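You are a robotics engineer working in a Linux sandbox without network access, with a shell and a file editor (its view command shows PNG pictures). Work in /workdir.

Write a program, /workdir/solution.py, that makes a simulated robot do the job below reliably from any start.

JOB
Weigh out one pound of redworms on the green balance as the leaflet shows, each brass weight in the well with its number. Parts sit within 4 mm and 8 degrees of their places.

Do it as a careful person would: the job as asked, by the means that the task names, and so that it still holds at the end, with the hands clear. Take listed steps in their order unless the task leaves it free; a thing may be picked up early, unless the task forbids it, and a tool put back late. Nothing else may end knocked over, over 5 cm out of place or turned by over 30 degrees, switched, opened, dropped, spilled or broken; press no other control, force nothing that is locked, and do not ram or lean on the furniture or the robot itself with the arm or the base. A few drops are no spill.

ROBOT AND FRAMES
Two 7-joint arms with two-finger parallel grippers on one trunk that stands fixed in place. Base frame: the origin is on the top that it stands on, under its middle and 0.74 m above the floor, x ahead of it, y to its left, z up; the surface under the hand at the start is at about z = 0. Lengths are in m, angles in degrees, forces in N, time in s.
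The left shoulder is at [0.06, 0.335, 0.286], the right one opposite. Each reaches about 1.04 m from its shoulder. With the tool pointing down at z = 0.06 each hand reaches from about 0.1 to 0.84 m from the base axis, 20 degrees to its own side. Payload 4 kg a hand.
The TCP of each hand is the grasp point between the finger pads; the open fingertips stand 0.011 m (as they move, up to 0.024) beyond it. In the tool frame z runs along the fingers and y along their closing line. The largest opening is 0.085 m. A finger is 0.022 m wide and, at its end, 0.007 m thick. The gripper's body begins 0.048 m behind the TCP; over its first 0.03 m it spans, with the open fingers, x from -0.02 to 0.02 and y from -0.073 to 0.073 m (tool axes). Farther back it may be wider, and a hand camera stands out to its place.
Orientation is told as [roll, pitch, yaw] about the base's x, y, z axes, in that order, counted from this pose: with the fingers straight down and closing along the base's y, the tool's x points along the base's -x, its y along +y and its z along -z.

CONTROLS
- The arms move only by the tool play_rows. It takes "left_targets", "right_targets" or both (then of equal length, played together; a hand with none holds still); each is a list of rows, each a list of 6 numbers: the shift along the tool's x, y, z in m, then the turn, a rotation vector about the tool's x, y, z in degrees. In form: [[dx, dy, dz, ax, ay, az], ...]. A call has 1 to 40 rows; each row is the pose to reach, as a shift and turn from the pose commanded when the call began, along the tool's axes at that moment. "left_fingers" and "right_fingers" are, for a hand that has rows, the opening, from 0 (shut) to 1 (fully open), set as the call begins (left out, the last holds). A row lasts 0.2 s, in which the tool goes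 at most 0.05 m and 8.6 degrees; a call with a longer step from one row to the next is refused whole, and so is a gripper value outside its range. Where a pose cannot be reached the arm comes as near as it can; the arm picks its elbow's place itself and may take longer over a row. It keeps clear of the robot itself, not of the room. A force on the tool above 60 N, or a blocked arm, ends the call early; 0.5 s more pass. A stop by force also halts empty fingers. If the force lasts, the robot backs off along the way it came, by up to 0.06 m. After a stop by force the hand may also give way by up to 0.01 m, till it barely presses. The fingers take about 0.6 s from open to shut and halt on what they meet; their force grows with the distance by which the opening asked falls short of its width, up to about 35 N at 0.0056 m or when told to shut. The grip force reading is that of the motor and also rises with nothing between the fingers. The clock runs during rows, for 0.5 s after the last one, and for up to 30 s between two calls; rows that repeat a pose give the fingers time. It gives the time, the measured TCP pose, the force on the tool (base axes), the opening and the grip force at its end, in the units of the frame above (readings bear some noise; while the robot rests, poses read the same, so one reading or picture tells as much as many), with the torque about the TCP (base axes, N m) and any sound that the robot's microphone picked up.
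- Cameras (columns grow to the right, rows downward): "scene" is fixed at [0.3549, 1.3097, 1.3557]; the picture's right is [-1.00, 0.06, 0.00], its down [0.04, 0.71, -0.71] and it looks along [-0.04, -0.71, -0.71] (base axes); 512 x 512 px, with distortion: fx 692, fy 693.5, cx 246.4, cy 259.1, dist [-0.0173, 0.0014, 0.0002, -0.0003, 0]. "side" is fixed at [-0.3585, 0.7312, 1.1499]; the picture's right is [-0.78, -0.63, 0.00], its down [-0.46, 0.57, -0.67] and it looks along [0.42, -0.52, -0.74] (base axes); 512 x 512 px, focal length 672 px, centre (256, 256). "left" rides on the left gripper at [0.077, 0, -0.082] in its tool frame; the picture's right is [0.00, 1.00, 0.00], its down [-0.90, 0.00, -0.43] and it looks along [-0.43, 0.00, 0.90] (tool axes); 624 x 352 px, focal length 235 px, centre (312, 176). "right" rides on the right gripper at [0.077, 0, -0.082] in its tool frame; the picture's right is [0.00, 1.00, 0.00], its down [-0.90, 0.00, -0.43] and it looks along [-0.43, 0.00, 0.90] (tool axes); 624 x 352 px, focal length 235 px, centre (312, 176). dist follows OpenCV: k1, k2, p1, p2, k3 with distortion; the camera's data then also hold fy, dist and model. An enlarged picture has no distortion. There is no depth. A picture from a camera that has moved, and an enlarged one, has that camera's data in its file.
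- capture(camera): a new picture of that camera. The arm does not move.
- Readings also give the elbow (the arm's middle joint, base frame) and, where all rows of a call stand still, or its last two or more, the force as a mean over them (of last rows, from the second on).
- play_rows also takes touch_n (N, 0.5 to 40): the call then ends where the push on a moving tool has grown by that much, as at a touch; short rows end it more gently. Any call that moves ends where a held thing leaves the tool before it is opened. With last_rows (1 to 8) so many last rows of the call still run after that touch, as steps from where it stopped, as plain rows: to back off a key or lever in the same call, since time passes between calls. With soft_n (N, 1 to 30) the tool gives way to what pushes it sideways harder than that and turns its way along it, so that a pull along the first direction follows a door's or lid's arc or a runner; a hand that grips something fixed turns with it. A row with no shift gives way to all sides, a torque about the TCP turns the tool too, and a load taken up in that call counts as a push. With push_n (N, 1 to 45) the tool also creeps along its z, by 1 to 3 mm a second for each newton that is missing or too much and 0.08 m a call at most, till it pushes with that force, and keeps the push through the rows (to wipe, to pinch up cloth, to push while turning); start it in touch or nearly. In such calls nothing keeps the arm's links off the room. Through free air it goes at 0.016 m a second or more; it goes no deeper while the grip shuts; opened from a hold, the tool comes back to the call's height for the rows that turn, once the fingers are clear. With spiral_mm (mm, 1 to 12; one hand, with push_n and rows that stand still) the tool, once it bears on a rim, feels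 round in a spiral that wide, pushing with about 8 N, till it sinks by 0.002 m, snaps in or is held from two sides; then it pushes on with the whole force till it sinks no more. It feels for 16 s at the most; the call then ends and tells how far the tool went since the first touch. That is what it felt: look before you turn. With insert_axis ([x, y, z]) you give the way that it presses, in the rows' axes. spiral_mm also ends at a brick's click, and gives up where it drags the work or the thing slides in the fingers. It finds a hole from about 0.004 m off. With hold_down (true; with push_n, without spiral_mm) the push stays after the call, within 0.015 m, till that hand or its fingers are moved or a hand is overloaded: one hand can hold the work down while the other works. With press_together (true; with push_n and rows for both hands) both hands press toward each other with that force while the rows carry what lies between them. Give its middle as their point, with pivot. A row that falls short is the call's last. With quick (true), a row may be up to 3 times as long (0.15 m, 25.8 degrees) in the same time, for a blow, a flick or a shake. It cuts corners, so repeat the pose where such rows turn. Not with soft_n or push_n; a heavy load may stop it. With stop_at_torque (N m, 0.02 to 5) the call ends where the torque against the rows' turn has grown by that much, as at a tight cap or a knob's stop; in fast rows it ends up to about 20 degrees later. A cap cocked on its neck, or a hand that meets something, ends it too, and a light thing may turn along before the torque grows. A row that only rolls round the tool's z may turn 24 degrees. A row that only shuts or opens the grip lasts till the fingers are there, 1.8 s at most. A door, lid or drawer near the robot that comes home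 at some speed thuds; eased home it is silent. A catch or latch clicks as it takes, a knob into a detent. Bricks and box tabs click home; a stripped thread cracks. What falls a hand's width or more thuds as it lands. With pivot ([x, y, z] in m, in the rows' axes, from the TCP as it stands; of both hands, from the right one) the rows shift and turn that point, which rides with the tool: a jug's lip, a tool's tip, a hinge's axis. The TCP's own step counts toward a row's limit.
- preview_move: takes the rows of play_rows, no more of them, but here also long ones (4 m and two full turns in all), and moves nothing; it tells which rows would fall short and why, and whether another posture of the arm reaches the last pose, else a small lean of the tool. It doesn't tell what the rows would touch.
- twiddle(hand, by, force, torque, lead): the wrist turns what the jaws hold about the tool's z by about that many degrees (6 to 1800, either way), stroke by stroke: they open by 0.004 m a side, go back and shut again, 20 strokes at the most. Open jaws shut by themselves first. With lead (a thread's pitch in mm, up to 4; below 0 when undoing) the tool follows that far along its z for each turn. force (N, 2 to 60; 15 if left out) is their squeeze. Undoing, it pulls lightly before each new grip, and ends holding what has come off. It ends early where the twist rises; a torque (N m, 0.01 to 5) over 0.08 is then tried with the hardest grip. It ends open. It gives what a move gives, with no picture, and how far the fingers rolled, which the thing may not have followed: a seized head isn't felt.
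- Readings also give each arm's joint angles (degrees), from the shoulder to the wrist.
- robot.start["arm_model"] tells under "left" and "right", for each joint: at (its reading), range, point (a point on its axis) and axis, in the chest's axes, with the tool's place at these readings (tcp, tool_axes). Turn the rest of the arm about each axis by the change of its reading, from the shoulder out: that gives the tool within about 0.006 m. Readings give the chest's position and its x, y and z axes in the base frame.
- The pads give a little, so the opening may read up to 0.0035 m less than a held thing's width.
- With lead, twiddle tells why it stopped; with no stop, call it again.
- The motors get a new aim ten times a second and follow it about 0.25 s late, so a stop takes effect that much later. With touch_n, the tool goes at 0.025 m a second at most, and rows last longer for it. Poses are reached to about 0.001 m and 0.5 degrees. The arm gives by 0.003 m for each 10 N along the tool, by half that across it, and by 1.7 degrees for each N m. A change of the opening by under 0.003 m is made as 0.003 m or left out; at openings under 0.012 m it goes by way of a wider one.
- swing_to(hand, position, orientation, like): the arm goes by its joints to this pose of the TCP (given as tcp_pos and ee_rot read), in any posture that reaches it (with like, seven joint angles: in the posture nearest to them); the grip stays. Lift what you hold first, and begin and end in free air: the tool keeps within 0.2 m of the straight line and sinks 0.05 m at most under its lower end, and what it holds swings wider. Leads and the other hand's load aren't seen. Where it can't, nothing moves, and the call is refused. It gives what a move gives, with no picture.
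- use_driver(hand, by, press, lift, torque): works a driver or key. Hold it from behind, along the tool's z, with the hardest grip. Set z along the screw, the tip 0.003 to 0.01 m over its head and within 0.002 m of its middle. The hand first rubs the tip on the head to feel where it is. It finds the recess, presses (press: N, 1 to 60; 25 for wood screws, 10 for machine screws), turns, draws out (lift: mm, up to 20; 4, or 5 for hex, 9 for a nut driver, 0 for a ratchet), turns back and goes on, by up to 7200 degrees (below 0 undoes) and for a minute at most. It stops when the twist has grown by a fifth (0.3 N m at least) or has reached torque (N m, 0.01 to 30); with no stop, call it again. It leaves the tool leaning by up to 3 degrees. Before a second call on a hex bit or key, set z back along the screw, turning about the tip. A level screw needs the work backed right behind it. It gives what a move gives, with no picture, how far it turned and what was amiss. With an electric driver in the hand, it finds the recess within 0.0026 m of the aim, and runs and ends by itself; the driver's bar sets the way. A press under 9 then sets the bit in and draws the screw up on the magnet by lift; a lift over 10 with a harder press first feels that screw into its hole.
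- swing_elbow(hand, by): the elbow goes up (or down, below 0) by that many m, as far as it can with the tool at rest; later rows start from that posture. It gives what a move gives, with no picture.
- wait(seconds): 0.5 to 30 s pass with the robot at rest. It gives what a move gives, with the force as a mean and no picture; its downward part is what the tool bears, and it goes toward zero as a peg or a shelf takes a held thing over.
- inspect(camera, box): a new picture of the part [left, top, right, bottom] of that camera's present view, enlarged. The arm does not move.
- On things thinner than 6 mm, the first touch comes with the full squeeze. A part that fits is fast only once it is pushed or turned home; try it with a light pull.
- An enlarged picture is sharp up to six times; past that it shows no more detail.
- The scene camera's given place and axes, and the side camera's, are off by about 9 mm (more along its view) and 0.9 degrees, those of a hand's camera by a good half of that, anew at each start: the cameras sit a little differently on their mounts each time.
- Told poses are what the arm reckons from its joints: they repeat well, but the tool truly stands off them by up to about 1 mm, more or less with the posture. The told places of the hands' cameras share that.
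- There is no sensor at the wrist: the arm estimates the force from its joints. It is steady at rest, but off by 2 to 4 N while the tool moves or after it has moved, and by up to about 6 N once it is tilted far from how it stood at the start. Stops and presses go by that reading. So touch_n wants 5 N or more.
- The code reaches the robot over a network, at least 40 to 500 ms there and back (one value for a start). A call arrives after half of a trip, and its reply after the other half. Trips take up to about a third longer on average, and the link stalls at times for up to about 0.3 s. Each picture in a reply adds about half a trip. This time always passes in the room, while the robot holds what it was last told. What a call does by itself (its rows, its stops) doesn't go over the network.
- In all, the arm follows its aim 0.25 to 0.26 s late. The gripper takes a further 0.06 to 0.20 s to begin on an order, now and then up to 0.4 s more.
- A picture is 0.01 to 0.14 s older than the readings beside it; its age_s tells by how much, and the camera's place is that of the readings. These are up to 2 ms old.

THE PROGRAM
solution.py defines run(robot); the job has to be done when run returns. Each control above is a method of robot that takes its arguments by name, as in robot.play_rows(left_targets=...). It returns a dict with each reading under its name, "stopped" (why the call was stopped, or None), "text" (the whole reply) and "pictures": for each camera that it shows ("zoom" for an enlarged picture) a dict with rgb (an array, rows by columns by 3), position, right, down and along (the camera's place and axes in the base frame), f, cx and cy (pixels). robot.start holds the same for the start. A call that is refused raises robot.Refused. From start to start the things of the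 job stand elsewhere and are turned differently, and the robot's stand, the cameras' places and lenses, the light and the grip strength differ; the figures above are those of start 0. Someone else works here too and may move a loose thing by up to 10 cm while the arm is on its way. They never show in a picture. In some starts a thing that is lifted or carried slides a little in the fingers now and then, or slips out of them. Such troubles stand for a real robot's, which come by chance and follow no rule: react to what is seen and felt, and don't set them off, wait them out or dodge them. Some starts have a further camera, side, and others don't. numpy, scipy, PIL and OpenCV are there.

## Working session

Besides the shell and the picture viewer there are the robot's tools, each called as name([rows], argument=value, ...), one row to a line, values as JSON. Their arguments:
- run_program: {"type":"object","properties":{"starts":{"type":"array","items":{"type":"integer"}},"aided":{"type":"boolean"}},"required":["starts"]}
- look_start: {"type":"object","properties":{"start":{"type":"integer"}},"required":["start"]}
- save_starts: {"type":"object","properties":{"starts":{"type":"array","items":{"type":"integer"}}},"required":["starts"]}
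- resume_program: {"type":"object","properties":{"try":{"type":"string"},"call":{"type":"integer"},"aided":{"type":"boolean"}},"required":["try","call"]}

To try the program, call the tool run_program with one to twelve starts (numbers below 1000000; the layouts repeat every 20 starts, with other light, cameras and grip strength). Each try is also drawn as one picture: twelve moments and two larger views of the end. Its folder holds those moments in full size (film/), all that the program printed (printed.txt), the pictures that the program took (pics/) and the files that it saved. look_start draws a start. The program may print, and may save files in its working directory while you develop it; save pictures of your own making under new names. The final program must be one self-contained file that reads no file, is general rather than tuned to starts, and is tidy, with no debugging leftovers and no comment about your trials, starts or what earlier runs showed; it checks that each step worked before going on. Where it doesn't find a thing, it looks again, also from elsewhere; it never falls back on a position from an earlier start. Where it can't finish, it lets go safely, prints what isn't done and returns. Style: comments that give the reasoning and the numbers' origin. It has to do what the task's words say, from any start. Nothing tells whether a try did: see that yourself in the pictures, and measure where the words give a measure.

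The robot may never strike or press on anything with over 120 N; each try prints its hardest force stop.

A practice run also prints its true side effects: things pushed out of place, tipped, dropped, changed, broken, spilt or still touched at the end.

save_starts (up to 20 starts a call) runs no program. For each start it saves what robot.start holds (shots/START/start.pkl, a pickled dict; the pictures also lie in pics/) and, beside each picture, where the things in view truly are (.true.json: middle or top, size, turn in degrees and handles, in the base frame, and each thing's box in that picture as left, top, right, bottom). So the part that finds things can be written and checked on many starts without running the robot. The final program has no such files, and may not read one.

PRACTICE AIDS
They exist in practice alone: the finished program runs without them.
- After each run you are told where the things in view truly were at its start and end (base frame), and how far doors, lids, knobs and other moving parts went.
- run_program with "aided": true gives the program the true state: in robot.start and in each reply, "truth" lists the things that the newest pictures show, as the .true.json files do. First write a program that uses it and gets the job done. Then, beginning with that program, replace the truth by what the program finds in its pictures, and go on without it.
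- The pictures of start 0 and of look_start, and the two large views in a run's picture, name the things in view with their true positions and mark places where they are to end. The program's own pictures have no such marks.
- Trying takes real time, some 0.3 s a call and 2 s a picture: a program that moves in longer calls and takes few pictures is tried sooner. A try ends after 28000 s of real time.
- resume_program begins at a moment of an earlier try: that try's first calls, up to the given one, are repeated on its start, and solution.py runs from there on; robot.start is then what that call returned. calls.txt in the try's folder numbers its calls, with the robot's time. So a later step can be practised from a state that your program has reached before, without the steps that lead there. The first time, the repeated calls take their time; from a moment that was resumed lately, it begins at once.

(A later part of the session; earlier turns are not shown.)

```bash
cd /workdir; cat src/60_fit.py src/65_search.py
```

```text
# ----------------------------------------------------------------------------
# Fitting a shape's edges to pictures
# ----------------------------------------------------------------------------
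def doubt(across, up, lean, turn):
    """How far a pose may be off: metres in and out of the thing's own plane, then degrees."""
    return np.r_[across, across, up, np.radians([lean, lean, turn])] + 1e-6


def visible_edges(thing, view, blockers):
    """The thing's edge points that the view can show, in the thing's frame."""
    eye = carry(inv(thing.pose), view.eye)
    edges = thing.shape.edges(eye)
    points = carry(thing.pose, edges[:, :3])
    keep = view.inside(view.project(points), 4) & ~hidden(thing.shape.solids, eye, edges[:, :3], 0.0003)
    keep[keep] = ~hidden(view.fingers + blockers, view.eye, points[keep], -0.001)
    return edges[keep]


def project_edges(view, pose, edges):
    """Each edge point's pixel place, and the direction across the edge there."""
    uv = view.project(carry(pose, edges[:, :3]))
    along = unit(view.project(carry(pose, edges[:, :3] + 1e-4 * edges[:, 3:])) - uv)
    return uv, along[:, ::-1] * [1, -1]


def nearest_edges(view, uv, across, reach, clear):
    """Searches across each edge point for a step in colour, within about reach pixels.

    Returns the step's offset in pixels and how sure it is, from 0 to 1. A change of hue counts
    more than one of brightness, which may be a shadow's. Steps that run on at the
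    neighbouring points count more than those that don't. With clear, the edge is that of a
    clear wall, which is fainter than those of the worms behind it, so these are left out.
    """
    n = int(2.5 * reach) + 3
    steps = np.arange(-n, n + 1)
    along = across[:, ::-1] * [-1, 1]
    places = uv[:, None] + steps[:, None] * across[:, None]
    profile = np.mean([sample(view.rgb, np.clip(places + k * along[:, None], 0, view.size - 1))
                       for k in (-3, -1, 1, 3)], 0)
    change, middle = (profile[:, 2:] - profile[:, :-2]) / 2, profile[:, 1:-1] + 10
    bright = (change * unit(middle)).sum(2)
    slope = np.sqrt(bright ** 2 + 6 * np.maximum((change ** 2).sum(2) - bright ** 2, 0))
    a, b, c = slope[:, :-2], slope[:, 1:-1], slope[:, 2:]
    offset = steps[2:-2] + np.clip(0.5 * (a - c) / np.minimum(a - 2 * b + c, -1e-6), -0.5, 0.5)
    contrast = b / (middle[:, 1:-1].mean(2) + 20)
    sure = ((b >= a) & (b > c)) * contrast ** 2 / (contrast ** 2 + 0.05 ** 2)
    if clear:
        redness = np.log(middle[..., 0] / middle[..., 1]) - view.camera.cast[0]
        sure = sure * ramp(-np.maximum(redness[:, :-2], redness[:, 2:]), -0.55, -0.35) * np.maximum(1, 2 - 15 * contrast)
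    best = (sure * np.exp(-0.5 * (offset / reach) ** 2)).argmax(1)
    rows = np.arange(len(uv))
    return offset[rows, best], sure[rows, best]


def fit(sights, doubts, reach, blockers=lambda thing: [], calibrate=False):
    """Moves things until their edges lie on those in the pictures (robust Gauss-Newton).

    sights: pairs of a thing and a view of it. doubts: for each thing, the spread of its pose
    in its own frame. reach: how far off the edges may be at first, in metres. Each view's pose
    may give a little, and with calibrate the cameras' mounts do too.
    Returns for each sight the share of the visible edges that were found.
    """
    views = list(dict.fromkeys(view for _, view in sights))
    cameras = list(dict.fromkeys(view.camera for view in views)) if calibrate else []
    # With one view, its own error is left in the thing's pose, as a hand that moves on from there needs it.
    loose = views if len(views) > 1 else []
    for view in views:
        view.error = np.eye(4)
    owners = [*doubts, *loose, *cameras]
    slot = {owner: np.arange(6 * i, 6 * i + 6) for i, owner in enumerate(owners)}
    stiffness = np.concatenate([doubts[o] if o in doubts else o.DOUBT for o in owners]) ** -2.0
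    first = {thing: thing.pose for thing in doubts}
    found = []
    for stage, share in enumerate((1, 1, 0.7, 0.5, 0.35, 0.25, 0.15, 0.1, 0, 0, 0)):
        if stage in (0, 4, 8):
            edges = [visible_edges(thing, view, blockers(thing)) for thing, view in sights]
        moved = np.concatenate([twist(inv(first[o]) @ o.pose if o in doubts else o.error) for o in owners])
        matrix, pull, found = np.diag(stiffness), -stiffness * moved, []
        for (thing, view), points in zip(sights, edges):
            if len(points) < 6:
                found.append(0.0)
                continue
            scale = view.scale(thing.middle)
            # In the end edges are held to 0.25 mm, the shapes' own accuracy, or to a pixel.
            close = max(1.0, 0.00025 * scale)
            width = max(close, share * reach * scale)
            uv, across = project_edges(view, thing.pose, points)
            offset, sure = nearest_edges(view, uv, across, width, thing.shape.clear)
            found.append(float(np.mean(ramp(sure, 0.1, 0.5) * np.exp(-0.5 * (offset / close) ** 2))))
            # How each offset changes with a twist of the thing, and with one of the camera.
            local = inv(view.pose) @ thing.pose
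            seen = carry(local, points[:, :3])
            rate = np.c_[across, -(across * seen[:, :2]).sum(1) / seen[:, 2]] * view.f / seen[:, 2:]
            own = rate @ local[:3, :3]
            blocks = [(thing, np.c_[own, np.cross(points[:, :3], own)])]
            blocks += [(o, -np.c_[rate, np.cross(seen, rate)]) for o in (view, view.camera) if o in slot]
            index = np.concatenate([slot[o] for o, _ in blocks])
            jac = np.concatenate([block for _, block in blocks], 1)
            # Neighbouring points share their errors, so a sight counts as 60 points at the most.
            weight = sure / (1 + (offset / width) ** 2) ** 2 / (0.4 * width) ** 2 * min(1, 60 / len(points))
            matrix[np.ix_(index, index)] += jac.T @ (jac * weight[:, None])
            pull[index] += jac.T @ (weight * offset)
        step = np.linalg.solve(matrix, pull)
        for owner in owners:
            change = rigid(*step[slot[owner]].reshape(2, 3))
            if owner in doubts:
                owner.pose = owner.pose @ change
            else:
                owner.error = owner.error @ change
    return np.array(found)


# ----------------------------------------------------------------------------
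# Searching pictures for things whose pose is not known
# ----------------------------------------------------------------------------
def search_face(shape, views, frame, xs, ys, turns, known=()):
    """Slides and turns a shape's face in its own plane to where the pictures show its edges.

    frame: the shape's pose at no shift. xs, ys: the spans of shift. Returns (score, pose).
    The pictures are laid on that plane, where edges that truly lie in it coincide. An edge's
    direction is kept as a complex number with the angle doubled, so its sign does not matter.
    """
    cell = 0.002
    edges = shape.creases
    points, along = carry(inv(shape.face), edges[:, :3]), edges[:, 3:] @ shape.face[:3, :3]
    flat = np.abs(points[:, 2]) < 0.001
    points, along = points[flat, :2] @ [1, 1j], along[flat, :2] @ [1, 1j]
    n = int(np.abs(points).max() / cell) + 2
    gx, gy = (np.arange(round(a / cell) - n, round(b / cell) + n + 1) * cell for a, b in (xs, ys))
    plane = frame @ shape.face
    grid = carry(plane, np.dstack([*np.meshgrid(gx, gy), np.zeros((len(gy), len(gx)))]))
    field, tint, count = np.zeros(grid.shape[:2], complex), 0.0, np.full(grid.shape[:2], 0.5)
    for view in views:
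        uv = view.project(grid)
        free = cv2.erode(sample(view.free(known, False), uv), np.ones((5, 5)))
        if not free.any():
            continue
        flat_rgb = np.log(sample(cv2.GaussianBlur(view.rgb, (0, 0), max(0.5, view.f / 1000)), uv) + 15)
        slope = cv2.Sobel(flat_rgb, -1, 0, 1) - 1j * cv2.Sobel(flat_rgb, -1, 1, 0)
        doubled = (slope ** 2).mean(2)
        field = field + free * doubled / (np.abs(doubled) + 0.3 ** 2)
        tint, count = tint + free * sample(view.colour(shape.tint), uv), count + free
    field = cv2.GaussianBlur(np.dstack([field.real / count, field.imag / count, tint / count]), (0, 0), 1.3)
    best = (-1, frame)
    for turn in turns:
        turning = np.exp(1j * np.radians(turn))
        ij = np.round(np.c_[(points * turning).real, (points * turning).imag] / cell).astype(np.int32) + n
        doubled = (along * turning) ** 2 / len(points)
        kernel = np.zeros((2 * n + 1, 2 * n + 1, 3))
        cv2.fillConvexPoly(kernel, cv2.convexHull(ij), (0, 0, 1))
        kernel *= 0.15 / kernel.sum()  # the colour inside only tips the scale
        np.add.at(kernel, (ij[:, 1], ij[:, 0]), np.c_[doubled.real, doubled.imag, 0 * doubled.real])
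        score = cv2.matchTemplate(field.astype(np.float32), kernel.astype(np.float32), cv2.TM_CCORR)
        i, j = np.unravel_index(score.argmax(), score.shape)
        if score[i, j] > best[0]:
            best = (float(score[i, j]), plane @ rigid((gx[j + n], gy[i + n], 0)) @ spin(Z, turn) @ inv(shape.face))
    return best


def likeliest_spot(colour, views, known, allowed):
    """Where the pictures agree most on a patch of that colour: (score, point).

    allowed(points) tells where to consider. The heights cover the bench and the balance.
    """
    cell, radius = 0.004, {"brass": 0.011, "red": 0.024}[colour]
    xy = np.dstack(np.meshgrid(np.arange(-0.06, 0.74, cell), np.arange(-0.8, 0.9, cell)))
    best = (0.0, None)
    for level, z in enumerate(radius * 1.7 + np.array([0, 0.02, 0.05, 0.09])):
        grid = np.dstack([xy, np.full(xy.shape[:2], z)])
        hits, count = 0.0, 0.8
        for view in views:
            uv, free = view.project(grid), view.free(known)
            hits, count = hits + sample(view.colour(colour) * free, uv), count + sample(free, uv)
        score = cv2.GaussianBlur(hits / count, (0, 0), 0.6 * radius / cell) * (1 - 0.1 * level)
        peaks = (score == cv2.dilate(score, np.ones((5, 5)))) & (score > best[0]) & (score > 0.02)
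        points, score = grid[peaks], score[peaks] * allowed(grid[peaks])
        if len(points) and score.max() > best[0]:
            best = (float(score.max()), points[score.argmax()])
    return best


def attitudes():
    """Turns that point a thing's axis every way, about 22 degrees apart."""
    return [spin(Z, a) @ spin(Y, t) for t in (0, 20, 45, 70, 95, 120, 150, 180)
            for a in np.linspace(0, 360, int(18 * np.sin(np.radians(t))) + 1, endpoint=False)]


def search_round(shapes, views, middle, known, span):
    """Poses within span of middle whose outlines cover most of the colour, the best first.

    Returns (gain, thing) pairs; the gain is the area of colour covered less that of what is not.
    """
    cell = max(shape.radius for shape in shapes) / 20
    steps = np.arange(-span, span + cell, 1.5 * cell)
    middles = middle + np.stack(np.meshgrid(steps, steps, steps), -1).reshape(-1, 3)
    n, frames = 26, []
    for view in views:
        zoom = 1 / (cell * view.scale(middle))
        size = tuple(np.round(view.size * zoom).astype(int))
        colour = view.colour(shapes[0].colour)
        # A glint is white whatever it lies on, so it counts neither way.
        free = view.free(known) * np.maximum(colour, ramp(-view.rgb.min(2), -235, -215))
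        colour, free = (cv2.resize(a, size, interpolation=cv2.INTER_AREA) for a in (colour * free, free))
        frames.append((view, zoom, colour, free, (view.project(middles) + 0.5) * zoom - 0.5))
    found = []
    for shape, turn in product(shapes, attitudes()):
        pose = rigid(middle) @ turn @ rigid(-shape.middle)
        gain = 0.0
        for view, zoom, colour, free, places in frames:
            def drawn(parts):
                kernel = np.zeros((2 * n + 1, 2 * n + 1), np.float32)
                for points in parts:
                    uv = (view.project(carry(pose, points.reshape(-1, 3))) - view.project(middle)) * zoom + n
                    cv2.fillConvexPoly(kernel, cv2.convexHull(np.round(8 * uv).astype(np.int32)), 1, shift=3)
                return cv2.blur(kernel, (3, 3)) ** 2  # takes back the half pixel that drawing adds
            reward = drawn(shape.coloured)
            cost = 0.5 * reward
            if shape.clear:
                # A cup's wall mirrors the bench when seen aslant; its top is all red, its foot grey.
                foot, top = (drawn([disc]) for disc in shape.coloured[0])
                slant = angle(view.eye - middle, pose[:3, 2])
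                top, foot = top * (slant < 75), foot * (slant > 105)
                reward, cost = reward + top - 1.5 * foot, 0.25 * (reward - foot) + 0.8 * top
            gains = sum(cv2.filter2D(image, -1, kernel, borderType=cv2.BORDER_CONSTANT)
                        for image, kernel in ((colour, reward), (free, -cost)))
            gain = gain + sample(gains, places) * cell ** 2 / len(views)
        # Nothing sinks into the bench.
        gain[middles[:, 2] - middle[2] + carry(pose, shape.shell)[:, 2].min() < -0.004] = -1
        found.append((float(gain.max()), Thing(shape, rigid(middles[gain.argmax()] - middle) @ pose)))
    return sorted(found, key=lambda pair: -pair[0])


def best_fit(guesses, views, doubts, reach, blockers):
    """Fits each guess and returns the best: (share of its edges found, thing)."""
    shares = [fit([(guess, view) for view in views], {guess: doubts}, reach, lambda _: blockers).mean()
              for guess in guesses]
    return max(shares), guesses[int(np.argmax(shares))]


def identify_round(shapes, views, middle, known, span):
    """The weight or cup near middle, fitted: (share of its edges found, thing)."""
    ranked = search_round(shapes, views, middle, known, span)
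    guesses = [thing for _, thing in ranked[:5]]
    best = guesses[0]
    guesses.append(Thing(best.shape, best.pose @ turned_about(np.eye(4), best.shape.middle, spin(X, 180))))
    blockers = [solid for thing in known for solid in thing.solids]
    return polished(best_fit(guesses, views, doubt(0.005, 0.005, 15, 0), 0.003, blockers)[1], views,
                    doubt(0.003, 0.003, 6, 0), blockers)


def polished(thing, views, doubts, blockers, rounds=2):
    """Refits from poses round about, since edges that run side by side can hold a fit a little off."""
    rng = np.random.default_rng(0)
    for _ in range(rounds):
        nudges = [np.zeros(6), *rng.normal(0, 0.5 * np.minimum(doubts, doubt(0.004, 0.004, 6, 2)), (5, 6))]
        middle = rigid(thing.shape.middle)
        guesses = [Thing(thing.shape, thing.pose @ middle @ rigid(n[:3], n[3:]) @ inv(middle)) for n in nudges]
        share, thing = best_fit(guesses, views, doubts, 0.0015, blockers)
    return share, thing



def identify_flat(thing, views, blockers):
    """A tray or the balance, fitted from a rough pose: (share of its edges found, thing).

    Its outline leaves open which way round it stands, how a tray leans and how the beam tips.
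    """
    shape, pose = thing.shape, thing.pose
    if isinstance(shape, Balance):
        doubts = doubt(0.006, 0.001, 0, 3)
        guesses = [Thing(s, pose @ spin(Z, turn)) for s in (BALANCE, *TIPPED) for turn in (0, 180)]
    else:
        doubts = doubt(0.006, 0.006, 5, 3)
        leans = [np.eye(4)] + [spin(Z, a) @ spin(Y, 9) @ spin(Z, -a) for a in range(0, 360, 60)]
        guesses = [Thing(shape, pose @ shape.face @ lean @ inv(shape.face)) for lean in leans]
        pose = best_fit(guesses, views, doubts, 0.006, blockers)[1].pose
        guesses = [Thing(shape, pose @ spin(Z, turn)) for turn in range(0, 360, 90 * len(shape.turns))]
    return polished(best_fit(guesses, views, doubts, 0.004, blockers)[1], views, doubts / 2, blockers)


def calibrate(things, views, reach):
    """Fits the cameras' mounts, along with flat things that are seen from many sides."""
    def blockers(thing):
        return [solid for other in things if other is not thing and other.shape is not BOARD for solid in other.solids]

    doubts = {t: doubt(0.01, 0.004, 4, 4) if isinstance(t.shape, Tray) else doubt(0.01, 0, 0, 4) for t in things}
    sights = [(thing, view) for thing in things for view in views if view.inside(view.project(thing.shell)).any()]
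    return fit(sights, doubts, reach, blockers, calibrate=True)
```

```bash
cd /workdir; cat src/70_scene.py src/75_plan.py
```

```text
# ----------------------------------------------------------------------------
# What is on the bench
# ----------------------------------------------------------------------------
# Where a shape belongs: on which other, and where in that one's frame.
Place = namedtuple("Place", "shape carrier x y")
# The leaflet's steps 2 to 5; in step 1 the balance only stands there.
STEPS = [[Place(PLATE, BALANCE, -Balance.ARM, 0)],
         [Place(HOLDER, BALANCE, Balance.ARM, 0)],
         [Place(shape, PLATE, x, y) for shape, (x, y, _) in zip((EIGHT, FOUR, TWO, TWO), PLATE.wells)],
         [Place(CUP, HOLDER, x, y) for x, y, _ in HOLDER.wells]]
PLACES = [place for step in STEPS for place in step]
WANTED = {BALANCE: 1, HOLDER: 1, PLATE: 1, CUP: 4, EIGHT: 1, FOUR: 1, TWO: 2}
# A shape that is truly there shows 0.65 to 0.95 of its edges; chance matches give up to 0.4.
FOUND = 0.48


class Scene:
    """The things that have been found, and the looking that keeps them up to date."""

    def __init__(self, robot):
        chains = {hand: Chain(robot.start, hand) for hand in HANDS}
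        self.room = Room([chain.shoulder for chain in chains.values()])
        self.arms = left, right = [Arm(robot, hand, chains[hand], self.room) for hand in HANDS]
        left.other, right.other = right, left
        self.things, self.floor = self.room.things, []

    # -- what is known --------------------------------------------------------
    def all(self, shape):
        return [thing for thing in self.things if thing.shape.name == shape.name]

    def missing(self):
        return [shape for shape, count in WANTED.items() if len(self.all(shape)) < count]

    def seat(self, place):
        """The pose in which a thing sits in its place. The pans stay level however the beam tips."""
        carrier, = self.all(place.carrier)
        seat = carrier.pose @ carrier.shape.seat(place.x, place.y)
        return seat @ aligned(Z, seat[2, :3])

    def sits(self, thing, place):
        """Within the job's 4 mm and 8 degrees. A pan may have moved up or down since it was seen."""
        if thing.shape is not place.shape or not self.all(place.carrier):
            return False
        off = inv(self.seat(place)) @ thing.pose
        turn = min(abs((heading(off) - t + 180) % 360 - 180) for t in thing.shape.turns)
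        if thing.shape.round:
            return np.hypot(*off[:2, 3]) < 0.0035 and abs(off[2, 3]) < 0.0035 and tilt(off) < 4.5
        # On the pan's rim a tray would stand 8 mm high, or lean by 4 degrees.
        return np.hypot(*off[:2, 3]) < 0.0035 and thing.pose[2, 3] < Balance.RIM - 0.003 and tilt(off) < 2 and turn < 4

    def filled(self, place):
        return any(self.sits(thing, place) for thing in self.things)

    def loose(self, shape):
        return [thing for thing in self.all(shape) if not any(self.sits(thing, place) for place in PLACES)]

    def riders(self, carrier):
        """What sits on the carrier, and on that."""
        first = [thing for thing in self.things for place in PLACES
                 if place.carrier.name == carrier.shape.name and self.sits(thing, place)]
        return first + [rider for thing in first for rider in self.riders(thing)]

    def forget(self, thing):
        if thing in self.things:
            for gone in [thing] + self.riders(thing):
                self.things.remove(gone)

    def settle(self, thing):
        """A thing within a few millimetres of the bench or a board rests on it."""
        if thing.shape.round and tilt(thing.pose) < 3:
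            thing.pose = thing.pose @ aligned(Z, thing.pose[2, :3])
        under = [solid for board in self.all(BOARD) for solid in board.solids]
        gap = min([thing.shell[:, 2].min()] + [distance(solid, thing.shell).min() for solid in under])
        if abs(gap) < 0.004:
            thing.pose = rigid(-gap * Z) @ thing.pose

    # -- taking pictures ------------------------------------------------------
    def nearest_arms(self, thing):
        return sorted(self.arms, key=lambda arm: np.linalg.norm(arm.chain.shoulder - thing.middle))

    def survey(self, turn):
        views = []
        for arm in self.arms:
            arm.other.park()
            for pose in survey_poses(np.sign(arm.chain.shoulder[1]), turn):
                if arm.visit([pose]):
                    views.append(arm.look())
        return views

    def close_views(self, thing, slants, spare, earlier=(), arms=None, farther=0.0):
        """Enlarged pictures of a thing from different sides, one for each slant, as far as they can be had."""
        views = []
        for arm in arms or self.nearest_arms(thing):
            for slant in slants[len(views):]:
                arm.other.park()
                for q in viewpoints(arm, thing, slant, [view.pose for view in [*earlier, *views]], farther):
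                    if arm.reaches(q):
                        arm.go(q)
                        views.append(arm.look(thing, spare))
                        break
        return views

    def refit(self, thing, views, doubts):
        """Brings a thing's pose up to date. Tells whether it was found where it was expected."""
        shapes = (BALANCE, *TIPPED) if isinstance(thing.shape, Balance) else (thing.shape,)
        blockers, riders = self.room.blockers([thing]), self.riders(thing)
        _, best = best_fit([Thing(shape, thing.pose) for shape in shapes], views, doubts, 0.003, blockers)
        share, best = polished(best, views, doubts, blockers, 1)
        if share >= FOUND:
            for rider in riders:
                rider.pose = best.pose @ inv(thing.pose) @ rider.pose
            thing.shape, thing.pose = best.shape, best.pose
        return share >= FOUND

    # -- finding things -------------------------------------------------------
    def first_look(self):
        """Finds the room's bounds and the things in it, and learns how the cameras sit."""
        views = []
        for turn in range(3):
            views += self.survey(turn)
            for arm in self.arms:
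                arm.camera.balance_white([view for view in views if view.camera is arm.camera])
            # The leaflet stands at the back of the bench and faces the robot.
            score, pose = max((search_face(LEAFLET, views, rigid(x * X), (0, 0), (-0.3, 0.4), [0])
                               for x in np.arange(0.54, 0.8, 0.012)), key=lambda pair: pair[0])
            leaflet = Thing(LEAFLET, pose)
            self.things[:] = [leaflet]
            balance = self.rough(BALANCE, views) if score > 0.14 else None
            if balance:
                break
        else:
            raise Setback("the leaflet and the balance were not found")
        self.room.set_bounds(leaflet)
        self.floor = [Thing(FLOOR, leaflet.pose)]
        self.things.append(balance)
        for _ in range(2):
            score, pose = search_face(BOARD, views, np.eye(4), (0.2, 0.55), self.room.span, range(-30, 31, 2), self.things)
            if score > 0.17:
                self.things.append(Thing(BOARD, pose))
        calibrate(self.things[1:], views, 0.012)
        self.room.travel = 0.078
        close = [view for arm in self.arms[::-1] for view in self.close_views(balance, (35, 35, 15), 0.015, arms=[arm])]
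        calibrate(self.things[1:], views + close, 0.005)
        self.things.remove(balance)
        self.accept(*identify_flat(balance, close, []))
        for shape in (HOLDER, PLATE):
            close += self.find_flat(shape, views)
        calibrate(self.things[1:], views + close, 0.003)
        for thing in self.all(HOLDER) + self.all(PLATE):
            self.settle(thing)
        self.find_missing(views)

    def accept(self, share, thing):
        if share >= FOUND:
            self.settle(thing)
            self.things.append(thing)
        return share >= FOUND

    def rough(self, shape, views):
        """Where the pictures suggest that the balance or a tray is, if anywhere."""
        if shape is BALANCE:
            heights, turns, xs = [0], range(0, 360, 4), (0.1, 0.6)
        else:  # on a board or the bench, or already in a pan
            heights, turns, xs = [0.007, Balance.FLOOR], range(0, 90, 5), (0.03, 0.68)
        known = [thing for thing in self.things if thing.shape is LEAFLET or isinstance(thing.shape, Tray)]
        score, pose = max((search_face(shape, views, rigid(z * Z), xs, self.room.span, turns,
                                       known + (self.all(BALANCE) if z < 0.05 else [])) for z in heights),
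                          key=lambda pair: pair[0])
        return Thing(shape, pose) if score > 0.18 else None

    def find_flat(self, shape, views):
        """Looks closely at the likeliest place of the balance or a tray. Returns the pictures that show it."""
        guess = self.rough(shape, views)
        close = self.close_views(guess, (35, 30), 0.025) if guess else []
        return close if close and self.accept(*identify_flat(guess, close, self.room.blockers())) else []

    def find_round(self, colour, views):
        """Looks closely at patches of the colour that nothing known explains, until no such thing is missing."""
        shapes, barren = [shape for shape in WANTED if shape.colour == colour], []

        def allowed(points):
            good = (np.abs(points[:, 1] - np.mean(self.room.span)) < 0.7) & (points[:, 0] < self.room.x_max)
            for point in barren:
                good &= np.linalg.norm(points[:, :2] - point[:2], axis=1) > 0.025
            return good

        for _ in range(8):
            if not set(shapes) & set(self.missing()):
                return
            known = self.things + self.floor
            score, point = likeliest_spot(colour, views, known, allowed)
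            if score < 0.12:
                return
            # The patch gives the thing's middle to about 2 cm. A doubtful fit earns one more picture.
            guess, close = Thing(shapes[0], rigid(point - shapes[0].middle)), []
            share, span = 0, 0.01 + 0.45 * guess.shape.radius
            for slants in ((35, 35), (25,)):
                close += self.close_views(guess, slants, span + 0.008, close) if share < 0.65 else []
                if share < 0.65 and len(close) > 1:
                    share, thing = identify_round(shapes, close, point, known, span)
            if share >= FOUND and len(self.all(thing.shape)) == WANTED[thing.shape]:
                for moved in self.loose(thing.shape):  # one too many: an earlier one must have been moved
                    self.forget(moved)
            if share < FOUND or not self.accept(share, thing):
                barren.append(point)

    def find_missing(self, views):
        for shape in (BALANCE, HOLDER, PLATE):
            if shape in self.missing():
                self.find_flat(shape, views)
        for colour in ("red", "brass"):
            self.find_round(colour, views)

    def search(self, last_seen):
        """Looks for what is missing: round where it was last seen, then all over the bench, from two sets of poses."""
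        for thing in last_seen:
            if self.missing():
                below = Thing(thing.shape, rigid(thing.middle * [1, 1, 0]))
                self.find_missing(self.close_views(below, (30, 30, 15), 1.0, farther=0.08))
        for turn in range(2):
            if self.missing():
                self.find_missing(self.survey(turn))


# ----------------------------------------------------------------------------
# Choosing how to take a thing and how to set it down
# ----------------------------------------------------------------------------
BACK = 0.07    # the hand comes and goes this far along its own z
RISE = 0.015   # a thing first goes straight up by this much: past a well's rim or a board's edge
HOVER = 0.08   # and comes straight down from this high: above the cups that are already there
TIGHT = 0.001  # the least clearance that is planned with
STEEPEST = 76  # degrees from the vertical; beyond that the wrist comes down on the bench
SPARE = (0.014, 0.007)  # how much wider than the thing the fingers open: at ease, or in a tight spot

# pose: the tool's, in the thing's frame. width: that of the thing between the pads.
Hold = namedtuple("Hold", "cost pose width")
# goal: the thing's pose when set down. q: the posture above it. final: that is its place, not a stop on the way.
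Stow = namedtuple("Stow", "cost goal q final")
Plan = namedtuple("Plan", "cost arm thing place hold opening q stow")


def crowding(gap):
    """A cost for little clearance. From 8 mm on there is none."""
    return np.where(gap < TIGHT, np.inf, 2 * (1 - np.minimum(gap, 0.008) / 0.008) ** 2)


def lean_of(poses):
    """Degrees by which the fingers point away from straight down."""
    return np.degrees(np.arccos(np.clip(-poses[..., 2, 2], -1, 1)))


def pinches(shape, low, high, width, lean):
    """Pad positions on one round stretch at one lean: (cost, reach past the axis, depth below the top, pose).

    The pads touch the stretch along a line; the longer that is, the less the thing can swivel.
    """
    tip, axis = fingertip(width), np.linspace(low, high, 60)[:, None] * Z
    # The axis crosses the pad's middle line at this height on the thing, this far behind the tips.
    for height, behind in product(np.arange(low - 0.006, high, 0.0015),
                                  np.r_[-3:7, 8, 11, 15, 20] / 1000 if lean else (0,)):
        pose = rigid(height * Z) @ spin(Y, lean) @ FINGERS_DOWN @ rigid((behind - tip) * Z)
        x, _, z = carry(inv(pose), axis).T
        length = (high - low) * np.mean((abs(x) < PAD_HALF - 0.0015) & (z < tip - 0.002) & (z > tip - 0.034))
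        corners = carry(pose, [(-PAD_HALF, 0, tip), (PAD_HALF, 0, tip)])
        past, deep = (-np.sign(lean) * corners[:, 0]).max(), shape.shell[:, 2].max() - corners[:, 2].min()
        cost = 1.5 * max(0, 1 - length / min(high - low, 0.024)) + 0.25 * (lean / 45) ** 2 + 10 * deep
        if length >= 0.004:
            # While the tips stay well short of the thing's far side, their reach is no matter.
            yield cost, max(past, width / 2 - 0.006), deep, pose


@lru_cache(maxsize=None)
def holds(shape):
    """Ways to pinch a shape across its axis, up to a spin about that axis."""
    found = []
    for (low, high, width), lean in product(shape.grips, range(-135, 136, 15) if shape.round else range(-30, 31, 15)):
        balls, kept = hand_balls(round(width + 0.006, 3)), []
        for cost, past, deep, pose in sorted(pinches(shape, low, high, width, lean), key=lambda row: row[0]):
            # A worse hold is worth having only if it takes up clearly less room than the better ones.
            if any(c <= cost and p < past + 0.0009 and d < deep + 0.003 for c, p, d in kept):
                continue
            # The fingers must pass the rest of the thing, if possible even when they go 2 or 4 mm too deep.
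            centres = spread(np.array([shifted(pose, back) for back in (-0.004, -0.002, 0, 0.01, 0.02, 0.04)]), balls)
            gaps = np.min([distance(solid, centres) - balls[:, 3] for solid in shape.solids], (0, 2))
            if gaps[2:].min() > 0.0015:
                cost += 0.4 * np.sum(gaps[:2] <= 0.0015)
                if not any(c <= cost and p < past + 0.0009 and d < deep + 0.003 for c, p, d in kept):
                    kept.append((cost, past, deep))
                    found.append(Hold(cost, pose, width))
    return found


def stances(arm, poses, sweeps, away, skip):
    """For each tool pose, a cost and the posture from which the arm comes to it.

    sweeps: (opening, back, up) for each stage at which the hand must be clear. away: (back, up)
    of the poses that the arm must reach as well; the posture is that of the first of them.
    """
    gap, costs, postures = np.full(len(poses), AMPLE), np.full(len(poses), np.inf), np.zeros((len(poses), 7))
    for width, back, up in sweeps:
        live = np.flatnonzero(gap >= TIGHT)
        if len(live):
            gap[live] = np.minimum(gap[live], arm.hand_gap(shifted(poses[live], back, up), hand_balls(round(width, 3)), skip))
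    live = np.flatnonzero(gap >= TIGHT)
    q, index = arm.chain.solve(poses[live]) if len(live) else (None, live)
    if len(index):
        index = live[index]
        cost = crowding(gap[index]) + 0.5 * (lean_of(poses[index]) / 45) ** 2
        room = np.full(len(q), AMPLE)
        for back, up in [(0, 0), *away[::-1]]:
            ready, reached = arm.chain.follow(q, shifted(poses[index], back, up))
            cost[~reached | (arm.chain.slack(ready) < 2)] = np.inf
            room = np.minimum(room, arm.arm_gap(ready, hand_balls(0.04)))
        # The links, and the hand where a swing leaves it, want more room than the fingers do.
        room = np.minimum(room, arm.hand_gap(shifted(poses[index], back, up), hand_balls(0.04), skip))
        cost += crowding((room - 0.005) / 2) + 0.5 * (arm.effort(q) + arm.effort(ready, q))
        for i in np.argsort(-cost):
            costs[index[i]], postures[index[i]] = cost[i], ready[i]
    return costs, postures


def load_gap(room, thing, poses, skip):
    """The clearance of a thing at each of the poses from all but the things to skip and the bench."""
    points = spread(poses, np.c_[thing.shape.shell])
    return room.gap(points, np.zeros(points.shape[1]), [thing, *skip], floor=-1)


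def free_spots(scene, arm, thing):
    """Flat, open places within the arm's easy reach, on a board or on the bare bench."""
    points = np.array([(x, y, 0) for x in np.arange(0.2, 0.56, 0.02) for y in np.arange(*scene.room.span, 0.02)])
    reach = np.linalg.norm((points - arm.chain.shoulder)[:, :2], axis=1)
    good = (reach > 0.27) & (reach < 0.6)
    for board in scene.all(BOARD):
        outside = (np.abs(carry(inv(board.pose), points)[:, :2]) - Board.HALF).max(1)
        good &= np.abs(outside) > thing.shape.radius + 0.01
        points[outside < 0, 2] = Board.THICK
    shells = [other.shell for other in scene.things if other is not thing and other.shape is not BOARD]
    clear = np.min([np.linalg.norm(points[:, None, :2] - shell[:, :2], axis=2).min(1) for shell in shells], 0)
    walls = np.min([points[:, 1] - scene.room.y_min, scene.room.y_max - points[:, 1], scene.room.x_max - points[:, 0]], 0)
    merit = (np.minimum(clear - thing.shape.radius, 0.08) + 0.3 * np.minimum(walls, 0.3) - 0.3 * np.abs(reach - 0.42)
             - 0.03 * np.linalg.norm(points - thing.middle, axis=1))
    merit[~good | (clear < thing.shape.radius + 0.015)] = -np.inf
    spots = []
    while len(spots) < 3 and np.isfinite(merit.max()):
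        spots.append(points[merit.argmax()])
        merit[np.linalg.norm(points - spots[-1], axis=1) < 0.08] = -np.inf
    return spots


def destinations(scene, arm, thing, place):
    """(costs, poses, final): the thing's place; else upright at a free spot; else there as it lies."""
    found = []
    if place:
        seat = scene.seat(place)
        way = np.array([shifted(seat, 0, up) for up in np.linspace(0.01, HOVER, 5)])
        if load_gap(scene.room, thing, way, scene.all(place.carrier)).min() > 0:
            found.append((np.zeros(1), np.array([seat @ spin(Z, turn) for turn in thing.shape.turns]), True))
    stops = np.array([rigid(spot) @ spin(Z, turn) for spot in free_spots(scene, arm, thing) for turn in range(0, 360, 30)])
    if len(stops):
        found.append((np.full(1, 1.6), stops, False))
    if len(stops) and tilt(thing.pose) > 45:
        lying = rigid(-thing.middle) @ thing.pose
        lying = rigid(-carry(lying, thing.shape.shell)[:, 2].min() * Z) @ lying
        # It must then lie so that the hand can come at it from its top end, 55 degrees off the vertical.
        top = np.degrees(np.arctan2(lying[1, 2], lying[0, 2]))
        again = stops @ rigid(0.03 * Z) @ spin(Z, top) @ spin(Y, 55) @ FINGERS_DOWN
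        costs, _ = stances(arm, again, [(FULL_OPENING, BACK, 0), (0.05, 0, 0)], [(BACK, 0)], [thing])
        found.append((5 + np.minimum(costs, 4), stops @ lying, False))
    return found


def best_stow(arm, thing, hold, ends, worst=np.inf):
    """The best way to set down a thing that is held like this, if one costs less than worst."""
    best = None
    sweeps = [(hold.width, 0, up) for up in (0, 0.012, 0.025, 0.045, HOVER)]
    sweeps += [(hold.width + SPARE[1], back, 0) for back in (0, 0.02, 0.04, BACK)]
    for extra, goals, final in ends:
        if extra.min() < worst and lean_of(goals @ hold.pose).min() < STEEPEST:
            costs, postures = stances(arm, goals @ hold.pose, sweeps, [(0, HOVER), (BACK, 0)], [thing])
            # A leaning hand sees and feels less well; a close fit is better made after a new grip.
            costs += extra + final * (lean_of(hold.pose) / 45) ** 2
            i = costs.argmin()
            if costs[i] < worst:
                worst, best = costs[i], Stow(costs[i], goals[i], postures[i], final)
    return best


def plan_move(scene, arm, thing, place):
    """The best way for this arm to bring the thing to its place or nearer to that, or None."""
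    if thing.shape.round and tilt(thing.pose) > 3:  # so that one of the spins closes the fingers level
        thing.pose = thing.pose @ spin(Z, np.degrees(np.arctan2(thing.pose[2, 1], thing.pose[2, 0])))
    table, spins = holds(thing.shape), np.array([spin(Z, turn) for turn in range(0, 360, 15)])
    poses = np.array([thing.pose @ spins @ hold.pose for hold in table])
    ends, best = destinations(scene, arm, thing, place), None
    touching = min(0.001, load_gap(scene.room, thing, thing.pose[None], scene.all(BOARD))[0]) - 0.001
    least = np.array([hold.cost for hold in table]) + 0.5 * (lean_of(poses).min(1) / 45) ** 2
    for row in np.argsort(least):
        hold, worst = table[row], best.cost if best else np.inf
        if least[row] + 0.7 > worst:  # what the postures cost at the very least, as a rule
            break
        grasps = poses[row][lean_of(poses[row]) < STEEPEST]
        if not len(grasps):
            continue
        lifted = np.min([load_gap(scene.room, thing, shifted(grasps, back, RISE) @ np.linalg.inv(grasps) @ thing.pose,
                                  scene.all(BOARD)) for back in (0, 0.02, 0.04, BACK)], 0)
        grasps, stows = grasps[lifted >= touching], {}
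        for extra, spare in zip((0, 0.8), SPARE):
            sweeps = [(hold.width, 0, 0), *((hold.width + spare, back, 0) for back in (0, 0.01, 0.022, 0.04)),
                      (FULL_OPENING, BACK, 0), (hold.width, 0, RISE), (hold.width, 0.035, RISE)]
            costs, postures = stances(arm, grasps, sweeps, [(BACK, 0), (BACK, RISE)], [thing])
            costs += hold.cost + extra
            # A round thing may be set down with any spin, so how it was taken up does not matter to that.
            for i in np.argsort(costs)[:1 if thing.shape.round else None]:
                if costs[i] >= worst:
                    break
                taken = hold._replace(pose=inv(thing.pose) @ grasps[i])
                stow = best_stow(arm, thing, taken, ends, worst - costs[i])
                if stow:
                    worst = costs[i] + stow.cost
                    best = Plan(worst, arm, thing, place, taken, hold.width + spare, postures[i], stow)
            if len(grasps) == 0 or costs.min() < hold.cost + 1.3:
                break
    return best


def choose(scene, places):
    """The plan to carry out next. Wells nearest the dial go first, while there is room round them."""
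    dial = carry(scene.all(BALANCE)[0].pose, 0.012 * Y)
    places = sorted((place for place in places if scene.all(place.carrier)),
                    key=lambda place: np.linalg.norm((scene.seat(place)[:3, 3] - dial)[:2]))
    jobs = [(thing, place) for shape in dict.fromkeys(place.shape for place in places)
            for place in [next(place for place in places if place.shape is shape)] for thing in scene.loose(shape)]
    # What lies on the balance is in the way, so it goes first; what stands near an arm's foot goes last.
    jobs.sort(key=lambda job: -min(np.linalg.norm((job[0].middle - arm.chain.shoulder)[:2]) for arm in scene.arms)
              - (job[0].middle[2] > 0.08))
    best = None
    for rank in (0, 1):
        for thing, place in jobs:
            arm = scene.nearest_arms(thing)[rank]
            arm.other.park()
            plan = plan_move(scene, arm, thing, place)
            if plan and (not best or plan.cost + 1.5 * rank < best.cost):
                best = plan._replace(cost=plan.cost + 1.5 * rank)
            if best and best.cost < 3:
                return best
        if best and best.cost < 8:
            return best
    return best
```

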